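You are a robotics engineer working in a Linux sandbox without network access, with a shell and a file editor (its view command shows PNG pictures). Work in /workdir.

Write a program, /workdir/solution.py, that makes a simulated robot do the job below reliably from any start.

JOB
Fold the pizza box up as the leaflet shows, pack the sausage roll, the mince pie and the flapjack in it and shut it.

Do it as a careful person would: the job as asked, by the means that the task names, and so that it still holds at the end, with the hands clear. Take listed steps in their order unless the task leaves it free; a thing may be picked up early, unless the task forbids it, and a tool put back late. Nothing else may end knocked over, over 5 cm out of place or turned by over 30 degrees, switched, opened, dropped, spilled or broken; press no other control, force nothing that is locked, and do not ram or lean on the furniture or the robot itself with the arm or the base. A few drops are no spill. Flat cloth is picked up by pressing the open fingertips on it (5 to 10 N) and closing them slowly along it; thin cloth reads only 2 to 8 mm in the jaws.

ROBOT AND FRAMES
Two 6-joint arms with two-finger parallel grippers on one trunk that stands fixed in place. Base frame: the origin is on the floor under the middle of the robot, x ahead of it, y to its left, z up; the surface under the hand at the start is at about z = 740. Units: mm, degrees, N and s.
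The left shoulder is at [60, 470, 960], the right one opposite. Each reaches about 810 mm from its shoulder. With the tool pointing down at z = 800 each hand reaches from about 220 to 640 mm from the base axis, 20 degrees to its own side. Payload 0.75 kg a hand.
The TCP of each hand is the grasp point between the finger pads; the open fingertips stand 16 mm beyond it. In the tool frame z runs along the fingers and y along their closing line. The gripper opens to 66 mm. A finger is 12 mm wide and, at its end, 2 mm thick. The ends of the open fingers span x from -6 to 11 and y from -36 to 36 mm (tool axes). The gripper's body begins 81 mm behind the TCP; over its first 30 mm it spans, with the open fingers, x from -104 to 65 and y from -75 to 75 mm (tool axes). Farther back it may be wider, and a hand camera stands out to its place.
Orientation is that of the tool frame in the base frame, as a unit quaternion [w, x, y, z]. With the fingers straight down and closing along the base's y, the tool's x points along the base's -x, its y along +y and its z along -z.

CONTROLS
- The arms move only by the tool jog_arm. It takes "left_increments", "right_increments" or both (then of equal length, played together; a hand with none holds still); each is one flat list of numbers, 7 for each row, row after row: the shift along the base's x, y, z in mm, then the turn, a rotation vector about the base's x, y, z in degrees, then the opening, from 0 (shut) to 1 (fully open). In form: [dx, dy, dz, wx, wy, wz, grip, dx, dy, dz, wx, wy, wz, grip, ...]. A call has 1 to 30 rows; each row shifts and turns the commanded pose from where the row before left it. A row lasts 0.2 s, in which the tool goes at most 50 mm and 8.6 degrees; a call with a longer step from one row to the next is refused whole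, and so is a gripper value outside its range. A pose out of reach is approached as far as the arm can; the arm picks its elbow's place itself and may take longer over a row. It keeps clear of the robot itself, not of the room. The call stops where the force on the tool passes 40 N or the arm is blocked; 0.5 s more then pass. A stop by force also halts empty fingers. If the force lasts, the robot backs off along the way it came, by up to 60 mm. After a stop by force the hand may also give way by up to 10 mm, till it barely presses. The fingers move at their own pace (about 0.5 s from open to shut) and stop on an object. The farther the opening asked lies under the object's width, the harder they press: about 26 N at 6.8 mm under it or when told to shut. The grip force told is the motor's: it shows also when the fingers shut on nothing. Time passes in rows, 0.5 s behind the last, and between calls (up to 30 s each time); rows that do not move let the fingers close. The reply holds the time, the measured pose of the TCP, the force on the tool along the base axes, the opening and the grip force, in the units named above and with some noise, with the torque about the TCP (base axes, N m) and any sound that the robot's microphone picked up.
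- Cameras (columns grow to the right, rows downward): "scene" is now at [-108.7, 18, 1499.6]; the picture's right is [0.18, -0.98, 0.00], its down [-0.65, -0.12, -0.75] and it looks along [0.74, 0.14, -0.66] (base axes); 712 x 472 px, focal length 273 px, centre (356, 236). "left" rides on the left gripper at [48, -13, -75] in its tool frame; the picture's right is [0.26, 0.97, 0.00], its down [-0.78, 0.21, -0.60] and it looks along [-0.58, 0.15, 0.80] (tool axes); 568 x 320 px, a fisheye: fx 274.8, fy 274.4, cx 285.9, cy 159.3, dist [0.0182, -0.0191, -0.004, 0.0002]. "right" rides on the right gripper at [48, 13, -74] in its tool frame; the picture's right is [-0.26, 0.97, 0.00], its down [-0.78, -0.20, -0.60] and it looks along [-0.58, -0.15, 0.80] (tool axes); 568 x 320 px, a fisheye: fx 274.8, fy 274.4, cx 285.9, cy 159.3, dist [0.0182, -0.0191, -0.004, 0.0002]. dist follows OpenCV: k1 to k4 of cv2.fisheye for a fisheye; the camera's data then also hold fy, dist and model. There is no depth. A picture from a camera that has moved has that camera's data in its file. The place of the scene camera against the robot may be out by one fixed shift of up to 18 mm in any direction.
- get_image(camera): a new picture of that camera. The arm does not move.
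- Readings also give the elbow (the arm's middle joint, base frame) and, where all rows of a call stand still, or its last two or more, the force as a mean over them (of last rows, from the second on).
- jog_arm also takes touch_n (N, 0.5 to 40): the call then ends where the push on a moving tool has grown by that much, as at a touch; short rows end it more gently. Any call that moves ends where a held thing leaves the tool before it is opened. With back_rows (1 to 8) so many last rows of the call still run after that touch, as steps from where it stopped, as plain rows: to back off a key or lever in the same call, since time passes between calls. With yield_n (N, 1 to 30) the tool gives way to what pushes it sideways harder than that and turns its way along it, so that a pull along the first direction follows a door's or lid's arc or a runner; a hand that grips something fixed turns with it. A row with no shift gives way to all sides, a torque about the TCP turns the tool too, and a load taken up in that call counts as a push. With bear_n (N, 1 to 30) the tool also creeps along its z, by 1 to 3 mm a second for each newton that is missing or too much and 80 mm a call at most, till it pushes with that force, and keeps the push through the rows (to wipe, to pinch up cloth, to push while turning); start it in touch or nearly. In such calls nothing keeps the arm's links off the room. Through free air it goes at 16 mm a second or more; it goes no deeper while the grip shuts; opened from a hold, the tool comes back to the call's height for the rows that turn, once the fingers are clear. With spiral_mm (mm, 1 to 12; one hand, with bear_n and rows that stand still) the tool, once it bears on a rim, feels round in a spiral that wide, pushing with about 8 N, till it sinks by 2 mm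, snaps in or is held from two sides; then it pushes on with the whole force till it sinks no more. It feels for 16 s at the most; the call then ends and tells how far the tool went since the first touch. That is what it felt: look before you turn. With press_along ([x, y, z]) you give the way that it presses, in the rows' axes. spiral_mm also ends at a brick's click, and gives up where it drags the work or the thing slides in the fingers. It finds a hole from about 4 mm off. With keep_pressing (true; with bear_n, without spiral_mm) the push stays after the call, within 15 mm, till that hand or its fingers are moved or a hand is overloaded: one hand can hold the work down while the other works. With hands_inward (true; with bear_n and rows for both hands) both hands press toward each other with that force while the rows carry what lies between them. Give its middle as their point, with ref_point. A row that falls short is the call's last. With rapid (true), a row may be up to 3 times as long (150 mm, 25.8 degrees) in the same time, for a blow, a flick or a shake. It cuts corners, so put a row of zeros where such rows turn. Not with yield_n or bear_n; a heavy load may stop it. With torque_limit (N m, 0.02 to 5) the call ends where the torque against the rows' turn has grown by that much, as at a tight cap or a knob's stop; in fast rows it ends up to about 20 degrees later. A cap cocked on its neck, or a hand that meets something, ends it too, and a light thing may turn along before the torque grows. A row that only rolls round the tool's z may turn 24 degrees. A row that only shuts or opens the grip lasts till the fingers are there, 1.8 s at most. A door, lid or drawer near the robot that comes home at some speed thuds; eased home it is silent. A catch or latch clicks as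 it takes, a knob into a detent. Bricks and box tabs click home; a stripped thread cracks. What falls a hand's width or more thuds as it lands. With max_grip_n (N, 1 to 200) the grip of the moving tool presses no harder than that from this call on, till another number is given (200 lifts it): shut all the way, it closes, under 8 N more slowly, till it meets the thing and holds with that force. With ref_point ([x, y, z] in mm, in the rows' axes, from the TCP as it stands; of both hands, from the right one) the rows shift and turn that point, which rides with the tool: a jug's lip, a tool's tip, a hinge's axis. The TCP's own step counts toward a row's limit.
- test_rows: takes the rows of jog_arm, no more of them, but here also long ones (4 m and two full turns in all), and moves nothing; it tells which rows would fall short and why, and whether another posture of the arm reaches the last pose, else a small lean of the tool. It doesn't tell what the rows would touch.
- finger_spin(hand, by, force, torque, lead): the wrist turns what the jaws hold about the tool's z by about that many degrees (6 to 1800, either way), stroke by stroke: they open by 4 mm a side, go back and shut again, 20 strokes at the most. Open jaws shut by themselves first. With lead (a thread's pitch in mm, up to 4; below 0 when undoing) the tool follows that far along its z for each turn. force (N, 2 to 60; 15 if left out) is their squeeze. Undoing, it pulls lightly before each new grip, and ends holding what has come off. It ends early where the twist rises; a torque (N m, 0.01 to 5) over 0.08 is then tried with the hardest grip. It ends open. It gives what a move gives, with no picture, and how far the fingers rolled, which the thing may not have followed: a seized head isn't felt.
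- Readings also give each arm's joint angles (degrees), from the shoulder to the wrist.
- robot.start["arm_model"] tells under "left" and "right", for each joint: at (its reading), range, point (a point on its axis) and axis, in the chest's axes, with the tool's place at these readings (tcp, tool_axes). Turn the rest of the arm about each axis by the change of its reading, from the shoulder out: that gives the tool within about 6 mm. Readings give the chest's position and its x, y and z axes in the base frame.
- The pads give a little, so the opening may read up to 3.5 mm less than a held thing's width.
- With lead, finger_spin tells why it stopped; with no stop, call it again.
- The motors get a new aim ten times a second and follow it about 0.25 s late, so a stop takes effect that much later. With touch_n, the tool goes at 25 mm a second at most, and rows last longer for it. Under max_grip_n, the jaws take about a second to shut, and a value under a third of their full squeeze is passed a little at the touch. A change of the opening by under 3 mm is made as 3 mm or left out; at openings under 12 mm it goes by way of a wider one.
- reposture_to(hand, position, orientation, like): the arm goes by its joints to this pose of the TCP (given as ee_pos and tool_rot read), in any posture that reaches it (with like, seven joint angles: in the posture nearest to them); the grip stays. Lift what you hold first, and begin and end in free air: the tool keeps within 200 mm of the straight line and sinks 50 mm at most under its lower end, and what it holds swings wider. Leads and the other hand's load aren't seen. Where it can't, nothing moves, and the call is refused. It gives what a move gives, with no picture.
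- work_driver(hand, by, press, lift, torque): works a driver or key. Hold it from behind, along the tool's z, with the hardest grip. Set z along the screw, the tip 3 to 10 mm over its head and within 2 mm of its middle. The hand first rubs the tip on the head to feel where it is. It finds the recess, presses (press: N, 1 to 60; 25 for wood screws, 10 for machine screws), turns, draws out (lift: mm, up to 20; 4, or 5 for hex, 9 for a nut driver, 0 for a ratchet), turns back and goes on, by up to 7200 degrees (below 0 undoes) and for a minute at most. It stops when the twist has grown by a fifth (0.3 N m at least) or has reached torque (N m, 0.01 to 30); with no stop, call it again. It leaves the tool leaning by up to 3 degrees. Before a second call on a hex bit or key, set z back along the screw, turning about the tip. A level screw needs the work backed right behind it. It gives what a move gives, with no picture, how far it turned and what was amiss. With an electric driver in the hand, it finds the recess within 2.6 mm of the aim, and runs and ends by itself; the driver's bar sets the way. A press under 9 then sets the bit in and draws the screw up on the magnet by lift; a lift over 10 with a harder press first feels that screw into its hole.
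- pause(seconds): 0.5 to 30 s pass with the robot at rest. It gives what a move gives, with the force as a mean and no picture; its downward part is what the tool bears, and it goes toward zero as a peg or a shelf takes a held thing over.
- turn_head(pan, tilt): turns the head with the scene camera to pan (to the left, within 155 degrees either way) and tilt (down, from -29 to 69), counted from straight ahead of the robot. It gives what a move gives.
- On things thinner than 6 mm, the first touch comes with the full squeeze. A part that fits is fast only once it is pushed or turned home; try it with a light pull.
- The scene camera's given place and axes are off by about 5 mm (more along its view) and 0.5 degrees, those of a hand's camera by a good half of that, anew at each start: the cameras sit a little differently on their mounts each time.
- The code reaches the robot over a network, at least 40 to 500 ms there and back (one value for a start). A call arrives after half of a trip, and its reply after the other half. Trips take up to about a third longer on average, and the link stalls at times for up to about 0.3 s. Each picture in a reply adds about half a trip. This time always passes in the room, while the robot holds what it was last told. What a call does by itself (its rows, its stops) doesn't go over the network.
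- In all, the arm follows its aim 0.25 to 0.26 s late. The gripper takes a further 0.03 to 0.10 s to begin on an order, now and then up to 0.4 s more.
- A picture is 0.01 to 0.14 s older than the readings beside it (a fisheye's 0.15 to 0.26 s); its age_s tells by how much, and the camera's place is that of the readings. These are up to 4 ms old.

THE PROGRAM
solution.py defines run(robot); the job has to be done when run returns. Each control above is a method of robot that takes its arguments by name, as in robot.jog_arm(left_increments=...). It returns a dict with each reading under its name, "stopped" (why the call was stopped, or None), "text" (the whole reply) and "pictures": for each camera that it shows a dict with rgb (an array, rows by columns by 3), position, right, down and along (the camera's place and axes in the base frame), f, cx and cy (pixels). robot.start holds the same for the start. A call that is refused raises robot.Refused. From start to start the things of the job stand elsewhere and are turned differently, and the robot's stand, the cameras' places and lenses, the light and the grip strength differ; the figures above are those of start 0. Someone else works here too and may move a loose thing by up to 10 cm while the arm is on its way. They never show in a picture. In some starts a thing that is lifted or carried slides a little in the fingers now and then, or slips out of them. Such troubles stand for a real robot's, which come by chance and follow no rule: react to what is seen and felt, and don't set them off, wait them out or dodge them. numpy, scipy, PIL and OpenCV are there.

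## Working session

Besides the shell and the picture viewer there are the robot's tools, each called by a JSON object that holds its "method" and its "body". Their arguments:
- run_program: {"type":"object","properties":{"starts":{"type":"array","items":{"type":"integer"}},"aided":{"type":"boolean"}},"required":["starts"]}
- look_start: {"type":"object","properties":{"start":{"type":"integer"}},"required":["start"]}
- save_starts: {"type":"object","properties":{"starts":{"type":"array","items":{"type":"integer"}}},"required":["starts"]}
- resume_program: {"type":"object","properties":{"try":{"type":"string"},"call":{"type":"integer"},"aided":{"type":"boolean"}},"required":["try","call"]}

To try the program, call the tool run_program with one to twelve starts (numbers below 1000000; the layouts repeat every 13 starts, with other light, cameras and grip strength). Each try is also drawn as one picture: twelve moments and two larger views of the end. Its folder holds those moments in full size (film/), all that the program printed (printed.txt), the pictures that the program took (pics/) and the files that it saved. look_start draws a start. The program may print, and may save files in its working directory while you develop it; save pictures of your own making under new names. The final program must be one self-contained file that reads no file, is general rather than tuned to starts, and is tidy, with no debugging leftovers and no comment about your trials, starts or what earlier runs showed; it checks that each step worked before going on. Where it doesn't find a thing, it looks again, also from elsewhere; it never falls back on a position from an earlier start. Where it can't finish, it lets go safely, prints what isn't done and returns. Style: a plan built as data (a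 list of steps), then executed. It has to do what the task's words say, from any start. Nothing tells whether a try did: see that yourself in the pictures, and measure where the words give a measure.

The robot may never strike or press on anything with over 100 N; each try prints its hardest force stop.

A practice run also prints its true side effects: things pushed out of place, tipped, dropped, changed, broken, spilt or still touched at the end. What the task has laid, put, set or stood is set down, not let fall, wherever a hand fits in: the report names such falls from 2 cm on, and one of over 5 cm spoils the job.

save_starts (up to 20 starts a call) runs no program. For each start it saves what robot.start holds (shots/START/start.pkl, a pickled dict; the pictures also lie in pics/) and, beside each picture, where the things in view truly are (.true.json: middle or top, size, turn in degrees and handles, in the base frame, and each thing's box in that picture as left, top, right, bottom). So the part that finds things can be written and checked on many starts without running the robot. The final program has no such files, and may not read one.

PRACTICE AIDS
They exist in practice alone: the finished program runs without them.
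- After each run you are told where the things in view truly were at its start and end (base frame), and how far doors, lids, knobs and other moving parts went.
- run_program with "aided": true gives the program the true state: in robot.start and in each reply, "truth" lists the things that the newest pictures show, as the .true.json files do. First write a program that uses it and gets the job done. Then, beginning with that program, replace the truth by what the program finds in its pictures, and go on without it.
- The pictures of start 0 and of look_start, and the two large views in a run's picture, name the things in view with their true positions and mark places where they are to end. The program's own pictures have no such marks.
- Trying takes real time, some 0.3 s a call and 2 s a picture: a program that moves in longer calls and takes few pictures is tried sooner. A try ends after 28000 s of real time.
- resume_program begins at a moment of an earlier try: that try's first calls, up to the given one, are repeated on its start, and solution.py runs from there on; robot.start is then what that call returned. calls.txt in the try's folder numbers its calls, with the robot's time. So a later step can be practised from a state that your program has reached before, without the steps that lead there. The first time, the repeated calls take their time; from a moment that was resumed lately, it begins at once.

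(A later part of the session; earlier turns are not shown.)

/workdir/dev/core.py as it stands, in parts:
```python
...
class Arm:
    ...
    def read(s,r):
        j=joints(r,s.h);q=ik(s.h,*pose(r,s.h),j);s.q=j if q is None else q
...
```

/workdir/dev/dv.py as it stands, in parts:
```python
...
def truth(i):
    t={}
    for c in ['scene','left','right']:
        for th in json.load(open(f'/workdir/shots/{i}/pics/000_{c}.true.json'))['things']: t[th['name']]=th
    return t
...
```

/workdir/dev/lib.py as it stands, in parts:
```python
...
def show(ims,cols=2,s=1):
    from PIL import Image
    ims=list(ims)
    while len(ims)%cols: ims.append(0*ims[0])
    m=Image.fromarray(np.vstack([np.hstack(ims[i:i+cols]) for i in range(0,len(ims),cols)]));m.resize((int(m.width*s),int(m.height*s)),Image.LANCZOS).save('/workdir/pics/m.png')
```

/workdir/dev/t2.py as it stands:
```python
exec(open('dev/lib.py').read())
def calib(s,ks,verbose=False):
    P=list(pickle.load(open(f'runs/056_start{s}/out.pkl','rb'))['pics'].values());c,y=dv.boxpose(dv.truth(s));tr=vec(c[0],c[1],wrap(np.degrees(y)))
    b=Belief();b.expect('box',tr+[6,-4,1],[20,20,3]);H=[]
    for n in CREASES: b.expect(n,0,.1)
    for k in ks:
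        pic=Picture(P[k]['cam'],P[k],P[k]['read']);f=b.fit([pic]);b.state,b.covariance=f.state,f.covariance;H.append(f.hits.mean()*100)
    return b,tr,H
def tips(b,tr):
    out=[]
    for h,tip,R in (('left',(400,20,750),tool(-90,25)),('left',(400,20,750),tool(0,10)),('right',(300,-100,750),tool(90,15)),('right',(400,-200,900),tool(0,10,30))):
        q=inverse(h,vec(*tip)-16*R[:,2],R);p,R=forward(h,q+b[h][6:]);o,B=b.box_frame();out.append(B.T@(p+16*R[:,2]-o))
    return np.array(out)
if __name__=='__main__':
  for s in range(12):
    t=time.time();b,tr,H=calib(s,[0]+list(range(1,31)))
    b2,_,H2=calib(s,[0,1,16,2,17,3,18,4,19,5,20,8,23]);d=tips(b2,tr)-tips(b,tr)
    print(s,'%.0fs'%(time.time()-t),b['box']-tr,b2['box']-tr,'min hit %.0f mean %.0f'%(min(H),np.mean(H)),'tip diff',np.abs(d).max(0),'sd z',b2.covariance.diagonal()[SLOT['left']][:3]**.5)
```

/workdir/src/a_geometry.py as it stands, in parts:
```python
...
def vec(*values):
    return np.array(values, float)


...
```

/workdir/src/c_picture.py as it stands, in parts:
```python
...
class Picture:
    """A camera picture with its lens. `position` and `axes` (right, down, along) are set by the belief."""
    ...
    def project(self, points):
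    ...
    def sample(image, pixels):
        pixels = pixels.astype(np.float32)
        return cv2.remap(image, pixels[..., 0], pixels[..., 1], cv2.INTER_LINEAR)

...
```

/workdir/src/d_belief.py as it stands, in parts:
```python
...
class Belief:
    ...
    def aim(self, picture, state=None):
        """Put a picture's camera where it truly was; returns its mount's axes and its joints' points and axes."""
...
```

{"method": "run_program", "body": {"starts": [0,4,6,9], "aided": true}}

```text
start 0: the program ran to its end; ended at 60 s after 43 calls; force stops 0; side effects: none; picture: runs/057_start0/film.png
truly, at the start (base frame, mm): pizza box middle [434.0, -53.0, 742.0], turned 168.0 degrees; sausage roll middle [470.0, 212.0, 759.0], turned -8.0 degrees; pizza box inside top [434.0, -55.0, 743.0], turned 168.0 degrees; mince pie middle [487.0, 295.0, 759.0], turned -12.0 degrees; flapjack middle [505.0, 378.0, 757.0], turned -17.0 degrees; slate board middle [487.0, 295.0, 744.0], turned -12.0 degrees; pizza box right side middle [332.0, -31.0, 742.0], turned to -0.0 degrees (shut 90.0, open 0.0); pizza box right back ear middle [310.0, -137.0, 742.0], turned to -0.0 degrees (shut 90.0, open 0.0); pizza box back wall middle [411.0, -160.0, 742.0], turned to -0.0 degrees (shut 90.0, open 0.0); pizza box right front ear middle [356.0, 78.0, 742.0], turned to -0.0 degrees (shut 90.0, open 0.0); pizza box right lid wing middle [296.0, -244.0, 741.0], turned to 0.0 degrees (shut 90.0, open 0.0); pizza box front wall middle [458.0, 54.0, 742.0], turned to -0.0 degrees (shut 90.0, open 0.0); pizza box inner wall middle [469.0, 104.0, 742.0], turned to 0.0 degrees (shut 90.0, open 0.0); pizza box lid middle [389.0, -261.0, 741.0], turned to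 0.0 degrees (shut 90.0, open 0.0); pizza box left side middle [536.0, -75.0, 742.0], turned to -0.0 degrees (shut 90.0, open 0.0); pizza box left back ear middle [513.0, -181.0, 742.0], turned to -0.0 degrees (shut 90.0, open 0.0)
truly, at the end (base frame, mm): pizza box middle [434.0, -53.0, 742.0], turned 168.0 degrees; sausage roll middle [470.0, 212.0, 759.0], turned -8.0 degrees; pizza box inside top [434.0, -55.0, 743.0], turned 168.0 degrees; mince pie middle [487.0, 295.0, 759.0], turned -12.0 degrees; flapjack middle [505.0, 378.0, 757.0], turned -17.0 degrees; pizza box lid middle [389.0, -261.0, 741.0], turned to 0.0 degrees (shut 90.0, open 0.0); pizza box right lid wing middle [296.0, -244.0, 741.0], turned to 0.0 degrees (shut 90.0, open 0.0); pizza box back wall middle [411.0, -160.0, 742.0], turned to -0.0 degrees (shut 90.0, open 0.0); pizza box left lid wing middle [480.0, -284.0, 741.0], turned to 0.0 degrees (shut 90.0, open 0.0); pizza box right back ear middle [310.0, -137.0, 742.0], turned to -0.0 degrees (shut 90.0, open 0.0); pizza box lid flap middle [368.0, -359.0, 741.0], turned to -0.0 degrees (shut 90.0, open 0.0); pizza box left back ear middle [513.0, -181.0, 742.0], turned to -0.0 degrees (shut 90.0, open 0.0); pizza box right side middle [332.0, -31.0, 742.0], turned to -0.0 degrees (shut 90.0, open 0.0); pizza box left side middle [536.0, -75.0, 742.0], turned to -0.0 degrees (shut 90.0, open 0.0); pizza box front wall middle [458.0, 54.0, 742.0], turned to -0.0 degrees (shut 90.0, open 0.0); pizza box right front ear middle [356.0, 78.0, 742.0], turned to -0.0 degrees (shut 90.0, open 0.0)
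truly, parts that move: pizza box right side turns from 90 (shut) to 0 (open) degrees: -0 at the start, -0 to -0 on the way, -0 at the end; pizza box right back ear turns from 90 (shut) to 0 (open) degrees: -0 at the start, -0 to -0 on the way, -0 at the end; pizza box back wall turns from 90 (shut) to 0 (open) degrees: -0 at the start, -0 to -0 on the way, -0 at the end; pizza box right front ear turns from 90 (shut) to 0 (open) degrees: -0 at the start, -0 to -0 on the way, -0 at the end; pizza box right lid wing turns from 90 (shut) to 0 (open) degrees: 0 at the start, 0 to 0 on the way, 0 at the end; pizza box front wall turns from 90 (shut) to 0 (open) degrees: -0 at the start, -0 to -0 on the way, -0 at the end; pizza box inner wall turns from 90 (shut) to 0 (open) degrees: 0 at the start, 0 to 0 on the way, 0 at the end; pizza box lid turns from 90 (shut) to 0 (open) degrees: 0 at the start, 0 to 0 on the way, 0 at the end
3X

start 4: the program ran to its end; ended at 502 s after 234 calls; force stops 0; side effects: none; picture: runs/057_start4/film.png
truly, at the start (base frame, mm): pizza box middle [397.0, -62.0, 742.0], turned 180.0 degrees; sausage roll middle [317.0, 378.0, 759.0], turned -167.0 degrees; pizza box inside top [397.0, -63.0, 743.0], turned 180.0 degrees; mince pie middle [330.0, 294.0, 759.0], turned -171.0 degrees; flapjack middle [343.0, 210.0, 757.0], turned -176.0 degrees; pizza box right front ear middle [294.0, 51.0, 742.0], turned to 0.0 degrees (shut 90.0, open 0.0); pizza box right side middle [293.0, -61.0, 742.0], turned to -0.0 degrees (shut 90.0, open 0.0); pizza box front wall middle [398.0, 48.0, 742.0], turned to -0.0 degrees (shut 90.0, open 0.0); pizza box wall top middle [398.0, 74.0, 742.0], turned to 0.0 degrees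 (shut 90.0, open 0.0); pizza box inner wall middle [398.0, 99.0, 742.0], turned to 0.0 degrees (shut 90.0, open 0.0); slate board middle [330.0, 294.0, 744.0], turned -171.0 degrees; pizza box right back ear middle [293.0, -170.0, 742.0], turned to -0.0 degrees (shut 90.0, open 0.0); pizza box back wall middle [397.0, -171.0, 742.0], turned to -0.0 degrees (shut 90.0, open 0.0); pizza box left front ear middle [502.0, 49.0, 742.0], turned to 0.0 degrees (shut 90.0, open 0.0); pizza box left side middle [501.0, -62.0, 742.0], turned to -0.0 degrees (shut 90.0, open 0.0); pizza box left back ear middle [501.0, -171.0, 742.0], turned to -0.0 degrees (shut 90.0, open 0.0)
truly, at the end (base frame, mm): pizza box middle [412.0, -61.0, 742.0], turned 178.0 degrees; sausage roll middle [317.0, 378.0, 759.0], turned -167.0 degrees; pizza box inside top [412.0, -63.0, 743.0], turned 178.0 degrees; mince pie middle [330.0, 294.0, 759.0], turned -171.0 degrees; flapjack middle [343.0, 210.0, 757.0], turned -176.0 degrees; pizza box wall top middle [414.0, 22.0, 787.0], turned to 78.4 degrees (shut 90.0, open 0.0); pizza box lid middle [405.0, -274.0, 741.0], turned to -0.0 degrees (shut 90.0, open 0.0); pizza box left back ear middle [491.0, -172.0, 764.0], turned to -1.1 degrees (shut 90.0, open 0.0); pizza box right back ear middle [322.0, -167.0, 764.0], turned to -10.5 degrees (shut 90.0, open 0.0); pizza box back wall middle [408.0, -170.0, 741.0], turned to -0.0 degrees (shut 90.0, open 0.0); pizza box front wall middle [414.0, 26.0, 764.0], turned to 89.5 degrees (shut 90.0, open 0.0); pizza box inner wall middle [414.0, 19.0, 766.0], turned to 100.5 degrees (shut 90.0, open 0.0); pizza box right front ear middle [361.0, 24.0, 765.0], turned to 89.6 degrees (shut 90.0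, open 0.0); pizza box right lid wing middle [310.0, -274.0, 742.0], turned to 0.0 degrees (shut 90.0, open 0.0); pizza box left lid wing middle [499.0, -280.0, 742.0], turned to 1.4 degrees (shut 90.0, open 0.0); pizza box lid flap middle [402.0, -374.0, 742.0], turned to 0.1 degrees (shut 90.0, open 0.0)
truly, parts that move: pizza box right front ear turns from 90 (shut) to 0 (open) degrees: 0 at the start, -23.8 to 161.1 on the way, 89.6 at the end; pizza box right side turns from 90 (shut) to 0 (open) degrees: -0 at the start, -0 to 144.5 on the way, 88.7 at the end; pizza box front wall turns from 90 (shut) to 0 (open) degrees: -0 at the start, -0 to 90.6 on the way, 89.5 at the end; pizza box wall top turns from 90 (shut) to 0 (open) degrees: 0 at the start, 0 to 95.4 on the way, 78.4 at the end; pizza box inner wall turns from 90 (shut) to 0 (open) degrees: 0 at the start, 0 to 110.8 on the way, 100.5 at the end; pizza box right back ear turns from 90 (shut) to 0 (open) degrees: -0 at the start, -23.7 to -0 on the way, -10.5 at the end; pizza box back wall turns from 90 (shut) to 0 (open) degrees: -0 at the start, -1.6 to -0 on the way, -0 at the end; pizza box left front ear turns from 90 (shut) to 0 (open) degrees: 0 at the start, -4.3 to 135.9 on the way, 89.6 at the end
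3 0 1 1 1 1 1 1 1 1 1 1

start 6: the program ran to its end; ended at 48 s after 41 calls; force stops 0; side effects: none; picture: runs/057_start6/film.png
truly, at the start (base frame, mm): pizza box middle [453.0, -45.0, 742.0], turned -166.0 degrees; sausage roll middle [341.0, 336.0, 759.0], turned -112.0 degrees; pizza box inside top [453.0, -47.0, 743.0], turned -166.0 degrees; mince pie middle [417.0, 298.0, 759.0], turned -116.0 degrees; flapjack middle [493.0, 260.0, 757.0], turned -121.0 degrees; slate board middle [417.0, 298.0, 744.0], turned -116.0 degrees; pizza box right side middle [352.0, -70.0, 742.0], turned to -0.0 degrees (shut 90.0, open 0.0); pizza box right front ear middle [326.0, 39.0, 742.0], turned to 0.0 degrees (shut 90.0, open 0.0); pizza box inner wall middle [415.0, 111.0, 742.0], turned to 0.0 degrees (shut 90.0, open 0.0); pizza box right back ear middle [377.0, -175.0, 742.0], turned to -0.0 degrees (shut 90.0, open 0.0); pizza box wall top middle [421.0, 86.0, 742.0], turned to 0.0 degrees (shut 90.0, open 0.0); pizza box front wall middle [427.0, 61.0, 742.0], turned to -0.0 degrees (shut 90.0, open 0.0); pizza box left front ear middle [528.0, 88.0, 742.0], turned to 0.0 degrees (shut 90.0, open 0.0); pizza box back wall middle [479.0, -151.0, 742.0], turned to -0.0 degrees (shut 90.0, open 0.0); pizza box left side middle [554.0, -21.0, 742.0], turned to -0.0 degrees (shut 90.0, open 0.0); pizza box right lid wing middle [412.0, -278.0, 741.0], turned to 0.0 degrees (shut 90.0, open 0.0)
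truly, at the end (base frame, mm): pizza box middle [453.0, -45.0, 742.0], turned -166.0 degrees; sausage roll middle [341.0, 336.0, 759.0], turned -112.0 degrees; pizza box inside top [453.0, -47.0, 743.0], turned -166.0 degrees; mince pie middle [417.0, 298.0, 759.0], turned -116.0 degrees; flapjack middle [493.0, 260.0, 757.0], turned -121.0 degrees; pizza box lid middle [503.0, -253.0, 741.0], turned to 0.0 degrees (shut 90.0, open 0.0); pizza box right lid wing middle [412.0, -278.0, 741.0], turned to 0.0 degrees (shut 90.0, open 0.0); pizza box back wall middle [479.0, -151.0, 742.0], turned to -0.0 degrees (shut 90.0, open 0.0); pizza box left lid wing middle [595.0, -233.0, 741.0], turned to 0.0 degrees (shut 90.0, open 0.0); pizza box right back ear middle [377.0, -175.0, 742.0], turned to -0.0 degrees (shut 90.0, open 0.0); pizza box lid flap middle [526.0, -349.0, 741.0], turned to -0.0 degrees (shut 90.0, open 0.0); pizza box left back ear middle [579.0, -127.0, 742.0], turned to -0.0 degrees (shut 90.0, open 0.0); pizza box right side middle [352.0, -70.0, 742.0], turned to -0.0 degrees (shut 90.0, open 0.0); pizza box left side middle [554.0, -21.0, 742.0], turned to -0.0 degrees (shut 90.0, open 0.0); pizza box leaflet middle [731.0, -379.0, 873.0], turned -88.0 degrees; slate board middle [417.0, 298.0, 744.0], turned -116.0 degrees
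truly, parts that move: pizza box right side turns from 90 (shut) to 0 (open) degrees: -0 at the start, -0 to -0 on the way, -0 at the end; pizza box right front ear turns from 90 (shut) to 0 (open) degrees: 0 at the start, 0 to 0 on the way, 0 at the end; pizza box inner wall turns from 90 (shut) to 0 (open) degrees: 0 at the start, 0 to 0 on the way, 0 at the end; pizza box right back ear turns from 90 (shut) to 0 (open) degrees: -0 at the start, -0 to -0 on the way, -0 at the end; pizza box wall top turns from 90 (shut) to 0 (open) degrees: 0 at the start, 0 to 0 on the way, 0 at the end; pizza box front wall turns from 90 (shut) to 0 (open) degrees: -0 at the start, -0 to -0 on the way, -0 at the end; pizza box left front ear turns from 90 (shut) to 0 (open) degrees: 0 at the start, 0 to 0 on the way, 0 at the end; pizza box back wall turns from 90 (shut) to 0 (open) degrees: -0 at the start, -0 to -0 on the way, -0 at the end
3X

start 9: the program ran to its end; ended at 46 s after 41 calls; force stops 0; side effects: none; picture: runs/057_start9/film.png
truly, at the start (base frame, mm): pizza box middle [412.0, -22.0, 742.0], turned 172.0 degrees; sausage roll middle [339.0, 256.0, 759.0], turned -85.0 degrees; pizza box inside top [412.0, -24.0, 743.0], turned 172.0 degrees; mince pie middle [424.0, 258.0, 759.0], turned -89.0 degrees; flapjack middle [509.0, 260.0, 757.0], turned -94.0 degrees; pizza box right side middle [309.0, -8.0, 742.0], turned to -0.0 degrees (shut 90.0, open 0.0); pizza box right back ear middle [295.0, -115.0, 742.0], turned to -0.0 degrees (shut 90.0, open 0.0); pizza box back wall middle [397.0, -130.0, 742.0], turned to -0.0 degrees (shut 90.0, open 0.0); pizza box right front ear middle [325.0, 103.0, 742.0], turned to -0.0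 degrees (shut 90.0, open 0.0); pizza box right lid wing middle [289.0, -223.0, 741.0], turned to 0.0 degrees (shut 90.0, open 0.0); pizza box front wall middle [427.0, 86.0, 742.0], turned to -0.0 degrees (shut 90.0, open 0.0); pizza box lid middle [383.0, -233.0, 741.0], turned to 0.0 degrees (shut 90.0, open 0.0); pizza box wall top middle [431.0, 112.0, 742.0], turned to 0.0 degrees (shut 90.0, open 0.0); pizza box left side middle [516.0, -36.0, 742.0], turned to -0.0 degrees (shut 90.0, open 0.0); pizza box inner wall middle [435.0, 137.0, 742.0], turned to 0.0 degrees (shut 90.0, open 0.0); pizza box left back ear middle [500.0, -144.0, 742.0], turned to -0.0 degrees (shut 90.0, open 0.0)
truly, at the end (base frame, mm): pizza box middle [412.0, -22.0, 742.0], turned 172.0 degrees; sausage roll middle [339.0, 256.0, 759.0], turned -85.0 degrees; pizza box inside top [412.0, -24.0, 743.0], turned 172.0 degrees; mince pie middle [424.0, 258.0, 759.0], turned -89.0 degrees; flapjack middle [509.0, 260.0, 757.0], turned -94.0 degrees; pizza box lid middle [383.0, -233.0, 741.0], turned to 0.0 degrees (shut 90.0, open 0.0); pizza box right lid wing middle [289.0, -223.0, 741.0], turned to 0.0 degrees (shut 90.0, open 0.0); pizza box back wall middle [397.0, -130.0, 742.0], turned to -0.0 degrees (shut 90.0, open 0.0); pizza box right back ear middle [295.0, -115.0, 742.0], turned to -0.0 degrees (shut 90.0, open 0.0); pizza box left lid wing middle [476.0, -249.0, 741.0], turned to 0.0 degrees (shut 90.0, open 0.0); pizza box lid flap middle [370.0, -332.0, 741.0], turned to -0.0 degrees (shut 90.0, open 0.0); pizza box left back ear middle [500.0, -144.0, 742.0], turned to -0.0 degrees (shut 90.0, open 0.0); pizza box right side middle [309.0, -8.0, 742.0], turned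 to -0.0 degrees (shut 90.0, open 0.0); pizza box left side middle [516.0, -36.0, 742.0], turned to -0.0 degrees (shut 90.0, open 0.0); slate board middle [424.0, 258.0, 744.0], turned -89.0 degrees; pizza box front wall middle [427.0, 86.0, 742.0], turned to -0.0 degrees (shut 90.0, open 0.0)
truly, parts that move: pizza box right side turns from 90 (shut) to 0 (open) degrees: -0 at the start, -0 to -0 on the way, -0 at the end; pizza box right back ear turns from 90 (shut) to 0 (open) degrees: -0 at the start, -0 to -0 on the way, -0 at the end; pizza box back wall turns from 90 (shut) to 0 (open) degrees: -0 at the start, -0 to -0 on the way, -0 at the end; pizza box right front ear turns from 90 (shut) to 0 (open) degrees: -0 at the start, -0 to -0 on the way, -0 at the end; pizza box right lid wing turns from 90 (shut) to 0 (open) degrees: 0 at the start, 0 to 0 on the way, 0 at the end; pizza box front wall turns from 90 (shut) to 0 (open) degrees: -0 at the start, -0 to -0 on the way, -0 at the end; pizza box lid turns from 90 (shut) to 0 (open) degrees: 0 at the start, 0 to 0 on the way, 0 at the end; pizza box wall top turns from 90 (shut) to 0 (open) degrees: 0 at the start, 0 to 0 on the way, 0 at the end
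3X
```

```bash
cd /workdir; cut -c1-170 runs/057_start4/log.txt; grep LOOK runs/057_start0/log.txt | head -3
```

```text
== #0 find the blank t=0.0
#5 LOOK locate<find_blan ok 85%/441 [402. -57.  -0.] d [ 4.6  4.8 -0.2] 
#9 LOOK look<find_blan ok 82%/676 [392. -58.  -1.] d [-5.1  4.3 -0.3] 
#13 LOOK look<find_blan ok 82%/668 [391. -57.  -1.] d [-6.3  5.1 -0.3] 
#18 LOOK locate<find_blan ok 85%/441 [390. -57.  -1.] d [-6.9  5.2 -0.3] 
#22 LOOK look<find_blan ok 79%/682 [390. -57.  -1.] d [-7.   5.2 -0.3] 
#26 LOOK look<find_blan ok 82%/670 [390. -57.  -1.] d [-7.5  5.3 -0.3] 
#31 LOOK locate<find_blan ok 85%/441 [389. -57.  -1.] d [-7.9  5.3 -0.3] 
#35 LOOK look<find_blan ok 83%/656 [389. -57.  -1.] d [-7.9  5.1 -0.3] 
#39 LOOK look<find_blan ok 83%/659 [389. -57.  -1.] d [-7.9  5.3 -0.3] 
== #39 slide the blank into reach t=41.6
== #39 calibrate the arms on it t=41.6
#45 LOOK look<calibrate ok 77%/733 [388. -59.  -1.] d [-8.8  3.  -0.3] 
#51 LOOK look<calibrate ok 78%/1015 [393. -61.  -0.] d [-4.4  1.3 -0.2] 
#57 LOOK look<calibrate ok 80%/836 [391. -59.  -0.] d [-6.2  2.5 -0.1] 
#63 LOOK look<calibrate ok 83%/655 [391. -60.  -1.] d [-6.   1.5 -0.3] 
#69 LOOK look<calibrate ok 78%/1041 [391. -58.  -0.] d [-5.8  4.3  0.1] 
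#75 LOOK look<calibrate ok 77%/1109 [389. -58.  -0.] d [-7.5  4.2 -0.1] 
#81 LOOK look<calibrate ok 78%/1087 [390. -58.  -0.] d [-7.3  3.9 -0.1] 
== #81 prise the near side up t=77.1
#83 land<prise_sid r (-99,-45,3) e(-1,-0,-0) F(2,0,29) w65.7  
#84 prise_sid<counted r (-100,-46,3) e(-1,-1,-1) F(-2,-4,22) w65.7  
#85 prise_sid<counted r (-99,-46,2) e(-1,-1,-1) F(-2,-1,20) w65.7  
#86 prise_sid<counted r (-100,-46,2) e(-1,-1,-2) F(-4,-4,21) w66.0  
#87 prise_sid<counted r (-97,-47,2) e(-1,-2,-1) F(-3,-4,22) w58.2  
#88 prise_sid<counted r (-93,-47,18) e(-4,-2,-3) F(-10,-10,27) w49.5  ns=42
#89 prise_sid<counted r (-109,-43,65) e(-0,2,1) F(4,8,-4) w66.0 b(9,4,-0,0) ns=16
#95 LOOK look<prise_sid ok 78%/1041 [399. -54.  -1.] d [-7.5  3.6  0.1] ns=14/?
== #95 fold the near side t=93.6
#98 land<press_bas l (19,53,7) e(-1,-2,1) F(-4,6,23) w20.1  
#100 fold_side<counted r (-88,-45,15) e(-7,0,-2) F(-6,-7,5) w66.0  
#101 play<fold_side r (-22,-46,33) e(3,-1,4) F(-9,-6,16) w66.0 b(3,-2,2,0) ns=139 nfe=-7 nbe=-7
#101 play<fold_side l (20,53,7) e(0,-2,1) F(-1,3,21) w20.1 b(3,-2,2,0) 
#102 held ns=144 nfe=-22 nbe=-22
#103 held 
#104 play<fold_side r (-81,-45,117) e(-1,-0,-0) F(1,1,-5) w66.0 b(4,-2,2,0) ns=86 nfe=-10 nbe=-10
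#104 play<fold_side l (21,52,7) e(1,-3,1) F(0,1,22) w20.1 b(4,-2,2,0) 
#112 LOOK look<fold_side ok 76%/1220 [402. -56.   1.] d [-8.1  3.7  0. ] ns=85/?
== #112 start the far side's crease t=180.1
#115 tip_over<tip_far_s r (-82,-43,21) e(-0,2,1) F(1,2,3) w44.1  
#118 land<tip_over l (81,53,5) e(-0,-2,0) F(-4,3,24) w4.2  
#119 tip_over<tip_far_s r (-80,-44,20) e(2,1,-0) F(2,2,2) w1.8  
#120 tip_over<tip_far_s r (-84,-44,100) e(-2,1,-0) F(0,0,-6) w43.8  fs=11
#129 LOOK look<tip_over ok 76%/1194 [403. -56.   1.] d [-7.5  3.7  0. ] fs=13/?
== #129 fold the far side t=206.3
#132 land<press_bas l (-20,53,7) e(0,-2,1) F(-5,6,23) w20.1  
#134 fold_side<counted r (91,-49,23) e(10,-4,5) F(20,8,-3) w66.0  fs=21
#135 play<fold_side r (29,-46,35) e(4,-1,7) F(10,3,6) w65.7 b(-2,-3,-2,0) fs=135
#135 play<fold_side l (-20,52,7) e(-0,-3,1) F(-4,3,22) w20.4 b(-2,-3,-2,0) 
#136 held ffe=-4 fbe=-4
#137 held 
#138 play<fold_side r (81,-46,119) e(1,-1,1) F(3,1,-5) w65.7 b(-2,-3,-2,0) fs=81 ffe=-1 fbe=-1
#138 play<fold_side l (-20,52,7) e(0,-3,1) F(-3,2,21) w20.4 b(-2,-3,-2,0) 
#146 LOOK look<fold_side ok 75%/1396 [399. -60.  -1.] d [-7.8  3.2 -0.1] fs=83/? ffe=-6/-1 fbe=-6/-1
== #146 fold the near front ear in t=293.4
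#149 land<press_bas r (-0,-44,7) e(-0,1,1) F(-4,-6,25) w19.8  
#152 fold_ear<counted l (-35,55,15) e(-8,-6,1) F(-5,7,4) w39.9  ns=76 nfe=160
#153 held 
#154 fold_ear<counted l (-77,58,74) e(1,-0,-0) F(1,0,-6) w39.9  ns=86 nfe=97
#163 LOOK look<fold_ear ok 77%/1410 [400. -58.  -1.] d [-7.7  3.7 -0.2] nfe=97/97
== #163 fold the far front ear in t=353.1
#166 land<press_bas r (1,-44,7) e(1,1,1) F(-4,-3,22) w19.8  
#169 fold_ear<counted l (31,62,16) e(4,1,2) F(-10,9,4) w39.9  fs=75 ffe=132
#170 held ffe=136
#171 fold_ear<counted l (80,59,77) e(2,1,3) F(4,-3,-4) w39.9  fs=81 ffe=72
#180 LOOK look<fold_ear ok 77%/1424 [401. -58.  -1.] d [-8.4  2.9 -0.1] ffe=70/72
== #180 start the front wall's crease t=412.1
#183 tip_over<tip_front r (-81,-45,21) e(1,0,1) F(2,1,2) w43.8  
#186 land<tip_over l (-1,82,6) e(-1,-2,1) F(-5,5,25) w3.9  
#187 tip_over<tip_front r (-81,-45,20) e(1,-0,0) F(-1,-2,4) w1.8  
#188 tip_over<tip_front r (-82,-46,100) e(0,-1,0) F(0,0,-6) w43.8  
#189 lift<tip_over fr=9
#197 LOOK look<tip_over ok 76%/1421 [400. -59.  -1.] d [-7.8  3.5 -0.3] fr=8/9
== #197 fold the front wall up t=438.0
#200 land<press_bas r (0,-29,7) e(0,1,1) F(-6,-7,24) w19.8  
#202 raise_fro<counted l (1,50,93) e(1,-0,2) F(-6,11,1) w66.0  fr=90 to=7 in=6 fs=77 ffe=90
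#203 raise_fro<counted l (-0,123,128) e(-0,-1,1) F(1,-0,-5) w66.0  fr=42 to=1 in=1 ffe=81
#211 LOOK look<raise_fro ok 76%/1523 [401. -59.  -1.] d [-8.   2.3 -0.1] fr=43/42
== #211 roll the inner wall over the ears and lock it t=461.6
#214 land<press_bas r (1,-29,7) e(1,1,1) F(-5,-5,24) w19.8  
#217 lock_fron<counted l (-0,113,73) e(-0,-1,2) F(-7,8,2) w49.8  fr=89 to=4 ffe=89
#218 lock_fron<counted l (0,75,35) e(0,2,0) F(-7,8,10) w37.8  to=95 in=19 ns=92 fs=91
#219 lock_fron<counted l (-3,77,11) e(-3,-1,-3) F(-2,0,5) w24.9  in=62 nfe=90
#220 lock_fron<counted l (-1,84,10) e(-1,4,-2) F(-0,-1,9) w8.1  to=71 in=109 ns=88
#221 lock_fron<counted l (-1,84,11) e(-1,4,-1) F(7,-8,-2) w9.3  
#222 lock_fron<counted l (-1,82,11) e(-1,2,-1) F(6,-8,-3) w13.2  to=64
#223 lock_fron<counted l (-1,84,10) e(-1,4,-2) F(-10,16,3) w8.4  to=77 in=103
  #224 heard: click, click
#224 lock_fron<counted l (-0,85,9) e(-0,5,-3) F(-13,19,1) w9.6  
#225 lock_fron<counted l (0,85,111) e(0,0,1) F(1,-1,-6) w44.1 b(3,0,-0,0) in=100
#234 LOOK look<lock_fron ok 73%/1456 [403. -58.  -2.] d [-8.8  2.6 -0.1] to=89/78 in=95/100 ffe=94/90
PRINT Done: the box is folded, packed and shut.
== #234 end t=501.1 fr=90 to=78 in=100 nfe=90 nbe=-10
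#7 LOOK locate<find_blan ok 83%/441 [439. -57. -12.] d [ 5.3 -3.6 -0.2] 
#11 LOOK look<find_blan ok 77%/682 [435. -59. -12.] d [ 1.3 -5.6 -0.3] 
#15 LOOK look<find_blan ok 80%/698 [433. -57. -12.] d [-1.2 -3.9 -0.3] 
```

```bash
cd /workdir; cut -c1-165 runs/055_start4/printed.txt; grep -A12 "grip 4\|^MARK" runs/047_start4/printed.txt | cut -c1-150 | head -0; sed -n 1,24p runs/047_start4/printed.txt | cut -c1-150
```

```text
#4 front l [ 1.5 83.3 13.8] e [ 1.5  0.  -0.2] F [ 0 -1 14] w 8.4 32.9 box 0,5,1 +0° t0 bw=40 lf=57
#5 carried l [ 37.2 113.9  14.4] e [-1.  -1.7  0.4] F [ 6 -9 -6] w 8.4 32.6 box 33,34,2 -2° t0 bw=40 lf=56
#9 up r [ -3.1 -49.6 206. ] e [-3.1  1.4  1.4] F [-5 -7  1] w 66.0 0.2 box -0,2,1 +0° t0 llw=56 l=23 lf=57 rlw=57
(np.float64(77.39954019207497), np.float64(100.39954019207497))
#11 100 r [ -0.8 -50.4 195.5] e [-0.8  4.6  7.5] F [-6 -7  1] w 36.9 0.9 box -0,2,1 +0° t0 llw=56 l=30 lf=83 rlw=57
(np.float64(73.88748932335862), np.float64(103.88748932335862))
#13 140 r [ -0.1 -72.4 194.3] e [-0.1  6.8 11.6] F [-5 -6  2] w 21.6 0.8 box -0,2,1 +0° t0 llw=56 l=39 lf=105 rlw=57
(np.float64(61.658556910822995), np.float64(101.158556910823))
#15 flat r [  -0.4 -102.7  190.1] e [-0.4  5.6 11.4] F [-1 -1  8] w 3.9 32.9 box -0,2,1 +1° t0 llw=56 l=42 lf=172 rlw=57
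(np.float64(52.97215832249959), np.float64(94.57215832249959))
#19 off r [  -6.  -261.1  195.5] e [ 1.   0.4 -0.7] F [ 7  3 -3] w 66.0 0.1 box -0,3,1 +1° t0 l=20 lf=104 rlw=57
(np.float64(37.18772394292988), np.float64(56.68772394292988)) box -0,3,1 +1° t0 l=20 lf=104 rlw=57
#21 carried l [ 1.6 18.4 13.8] e [ 0.3  0.4 -0.2] F [-6 10  2] w 8.4 33.0 box -12,-61,2 -9° t0 llw=56 l=19 lf=104 rlw=57
#27 grip l [-86.4 -96.6 166.9] e [ 1.5 -0.9  0.9] F [-5  9 -1] w 1.8 33.0 box 1,0,1 +1° t0 bw=62 llw=56 l=25 lf=104 rlw=57
#28 78 l [-83.9 -49.5 162.7] e [-1.7 -2.3  1.1] F [ 5 -9  0] w 1.8 32.8 box -3,6,1 +0° t0 bw=74 llw=72 l=29 lf=104 rlw=75
#28 78 r [ 54.6 -57.4 160.4] e [-0.1 -0.4  0.8] F [-4 -6  1] w 66.0 0.0 box -3,6,1 +0° t0 bw=74 llw=72 l=29 lf=104 rlw=75
#29 56 l [-68.    1.8 136.2] e [ 5.6  3.8 -0.6] F [-12   6   7] w 1.8 33.0 box 3,5,1 -3° t0 bw=81 llw=99 l=44 lf=105 rlw=91
#29 56 r [ 47.2 -14.7 137.7] e [ 3.1 -3.  -0.7] F [ -2 -10   2] w 66.0 0.0 box 3,5,1 -3° t0 bw=81 llw=99 l=44 lf=105 rlw=91
#31 44 l [-66.3  20.4 115. ] e [ 7.8  5.5 -2.2] F [-3  3  5] w 2.1 33.1 box 3,4,1 -3° t0 llw=99 l=53 lf=104 rlw=92
#31 44 r [ 47.7   3.4 120. ] e [ 2.9 -2.4 -0.8] F [ -2 -12   4] w 66.0 0.7 box 3,4,1 -3° t0 llw=99 l=53 lf=104 rlw=92
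#32 36 l [-71.3  27.9  98.2] e [ 5.   4.1 -3.9] F [-2  1  3] w 1.8 33.0 box -1,3,1 -1° t0 llw=98 l=59 lf=104 rlw=90
#32 36 r [ 45.1  15.2 106.9] e [-2.4  0.1 -0.5] F [ -4 -10   5] w 66.0 0.0 box -1,3,1 -1° t0 llw=98 l=59 lf=104 rlw=90
#33 open l [-95.3 118.1 115.1] e [ 1.7 -0.7 -0.1] F [ 4 -1 -9] w 7.8 0.1 box -4,7,1 -3° t0 llw=86 l=58 lf=104 rlw=86
#33 open r [ 49.   16.7 103. ] e [-3.   0.6 -3.1] F [-6 -6  2] w 66.0 0.1 box -4,7,1 -3° t0 llw=86 l=58 lf=104 rlw=86
#35 24 r [50.4 27.4 81.4] e [-1.6  1.2 -2.1] F [-3 -4  4] w 66.0 0.1 box -4,7,1 -3° t0 bw=91 llw=87 l=66 lf=104
MARK 35
#36 let go r [ 70.2  25.3 121.8] e [ 1.2 -1.8  0.6] F [ 3  4 -6] w 66.0 0.0 box 1,2,1 +0° t0 llw=87 l=68 lf=104 rlw=87
(np.float64(92.81566192502999), np.float64(161.11566192503)) box 1,2,1 +0° t0 llw=87 l=68 lf=104 rlw=87
#40 12 l [ 2.  48.8 74.1] e [ 2.   4.  -3.5] F [ 2 -2  5] w 39.9 0.2 box 1,2,1 +0° t0 llw=87 l=79 lf=104 rlw=87
#40 12 r [   0.2 -150.9  169.6] e [ 0.2 -0.9 -0.4] F [ 5  4 -3] w 66.0 0.1 box 1,2,1 +0° t0 llw=87 l=79 lf=104 rlw=87
(np.float64(93.77190217354055), np.float64(172.67190217354056)) box 1,2,1 +0° t0 bw=91 llw=87 l=79 lf=104 rlw=87
#42 home l [-1.2 52.8 39.2] e [ -1.2   4.4 -10.4] F [ 3 -2 15] w 39.9 0.4 box 1,2,1 +0° t0 bw=91 llw=88 l=92 lf=104 rlw=88
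(np.float64(95.00410797588114), np.float64(187.00410797588114)) box 1,2,1 +0° t0 bw=91 llw=88 l=92 lf=104 rlw=88
#44 free l [  0.7  69.6 150.4] e [ 0.7 -0.4  0.4] F [ 2 -1 -4] w 39.6 0.1 box 1,2,1 +0° t0 bw=91 llw=88 l=92 lf=103 rlw=88
box 1,2,1 +0° t0 bw=91 llw=88 l=92 lf=103 rlw=88 (np.float64(95.00410797588114), np.float64(187.00410797588114))
box 1,2,1 +0° t0 bw=91 llw=88 l=92 lf=103 rlw=88 (np.float64(95.00410797588114), np.float64(187.00410797588114))
#4 front l [ 0.5 81.8 13.8] e [ 0.5 -1.5 -0.2] F [ 2 -2 13] w 8.4 33.1 box 0,3,2 +0° t0 bw=28 lf=1
#5 under r [  -0.4 -263.1   96.8] e [-0.4  0.1  0.1] F [-6 -4  2] w 66.0 0.0 box 0,0,2 +0° t0 llw=1 l=1 lf=1
#6 up r [ -0.8 -47.7 238.1] e [-0.8 -0.7  1. ] F [-6 -9 -3] w 66.0 0.0 box 0,0,2 +0° t0 llw=1 l=10 lf=1
(np.float64(84.56601599084742), np.float64(94.86601599084742))
#8 over r [  0.3  27.3 215.4] e [ 0.3 -1.2  0.6] F [ -7 -14  -2] w 66.0 0.2 box 0,0,2 +0° t1 llw=1 l=28 lf=1
(np.float64(91.31543455369955), np.float64(119.71543455369954))
(np.float64(91.72927397759526), np.float64(120.82927397759525))
#12 off r [  -0.6 -251.4  242.4] e [-0.6 -0.3 -1.5] F [ 2  1 -5] w 66.0 0.0 box 0,1,2 +0° t0 l=13 lf=1
(np.float64(44.529631798552515), np.float64(57.529631798552515))
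(np.float64(44.51539619900198), np.float64(57.51539619900198))
#19 grip 45 58 r [  94.6 -172.2  141.7] e [ 0.7 -0.9 -0.3] F [3 1 5] w 1.8 32.6 box 0,1,1 +0° t0 llw=37 l=12 lf=1
#20 turn r [  69.2 -166.4  145.7] e [ 1.5 -0.   0.7] F [11  9 -2] w 1.8 32.8 box -1,1,2 +0° t0 llw=112 l=14 lf=-8
#21 off r [ 101.2 -213.3  255.6] e [ 0.7 -1.4  0.4] F [ 2  0 -6] w 39.9 0.2 box -1,1,2 +0° t0 llw=56 lf=-1
#24 grip 44 57 r [ -92.9 -170.1  143.3] e [1.  1.6 1.9] F [-4 -5  0] w 2.1 32.7 box -1,1,2 +0° t0 l=12 lf=-1 rlw=38
#25 turn r [ -69.3 -166.5  145.3] e [-1.6  0.4  0.8] F [-7 -6  1] w 1.8 32.7 box -1,1,1 +0° t0 llw=56 l=15 lf=-6 rlw=113
#26 off r [ -99.8 -212.4  253.6] e [ 0.7  0.2 -1. ] F [ 1  1 -6] w 39.9 0.0 box -1,1,2 +0° t0 lf=-1 rlw=57
#29 grip 40 55 r [  -1.1 -223.   173.6] e [-1.1  0.5 -0.4] F [ 0 -2  4] w 1.8 32.9 box -1,1,1 +0° t0 llw=56 l=12 lf=2 rlw=57
#30 turn r [  -1.4 -247.   122.2] e [-1.4  0.3 -0.6] F [ -7 -10   2] w 1.8 33.0 box 0,1,1 +1° t0 llw=56 l=12 lf=113 rlw=57
#31 off r [  -6.2 -180.3  238.5] e [-0.1  0.3 -0.2] F [ 2  1 -4] w 39.9 0.0 box 0,1,1 +1° t0 l=13 lf=57 rlw=57
MARK 33 [380.  48. 740.] 1.85917900082773 (np.float64(41.52111717658934), np.float64(54.52111717658934))
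#38 over sausage roll l [-39.9 333.2  13.8] e [ 2.2 -0.7  0.8] F [ 0 -2  1] w 66.0 0.0 box 0,0,1 +0° t0 llw=56 l=13 lf=57 rlw=57
#40 grip l [-41.5 333.3  13. ] e [ 0.6 -0.6  0. ] F [1 0 0] w 33.6 3.6 box 0,0,1 +0° t0 llw=56 l=13 lf=57 rlw=57
#43 down l [ 27.1 -32.3   6.4] e [-2.9 -0.3 -1.6] F [0 1 3] w 33.6 2.7 box 0,0,1 -0° t0 bw=42 llw=56 l=13 lf=57 rlw=57
#44 off l [ 28.9 -31.7 100.7] e [-1.1  0.3  0.7] F [ 0 -1 -6] w 42.6 0.0 box 0,0,1 -0° t0 bw=42 llw=56 l=13 lf=57 rlw=57
```

```bash
cd /workdir; cat > dev/t5.py <<'E'
exec(open('dev/lib.py').read())
import t2
ims=[];S=[]
for s in range(12):
    P=list(pickle.load(open(f'runs/056_start{s}/out.pkl','rb'))['pics'].values());b,tr,H=t2.calib(s,[0,1,2,3,4,5,8]);c=vec(*dv.truth(s)['mince pie']['centre'])
    col=[]
    for k in (0,2):
        pic=Picture(P[k]['cam'],P[k],P[k]['read']);b.aim(pic)
        G=np.stack([*(c[:2,None,None]-np.mgrid[-160:160:2.,-160:160:2.]),np.full((160,160),762.)],-1);im=pic.sample(pic.rgb,pic.project(G))
        sat=np.log(im[...,0]+12)-np.log(im[...,2]+12);col+=[im,np.dstack([np.clip(sat*200,0,255)]*3)]
    ims.append(np.hstack(col).astype(np.uint8))
show(ims,2)
E
python dev/t5.py
```

```text
(no output)
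```

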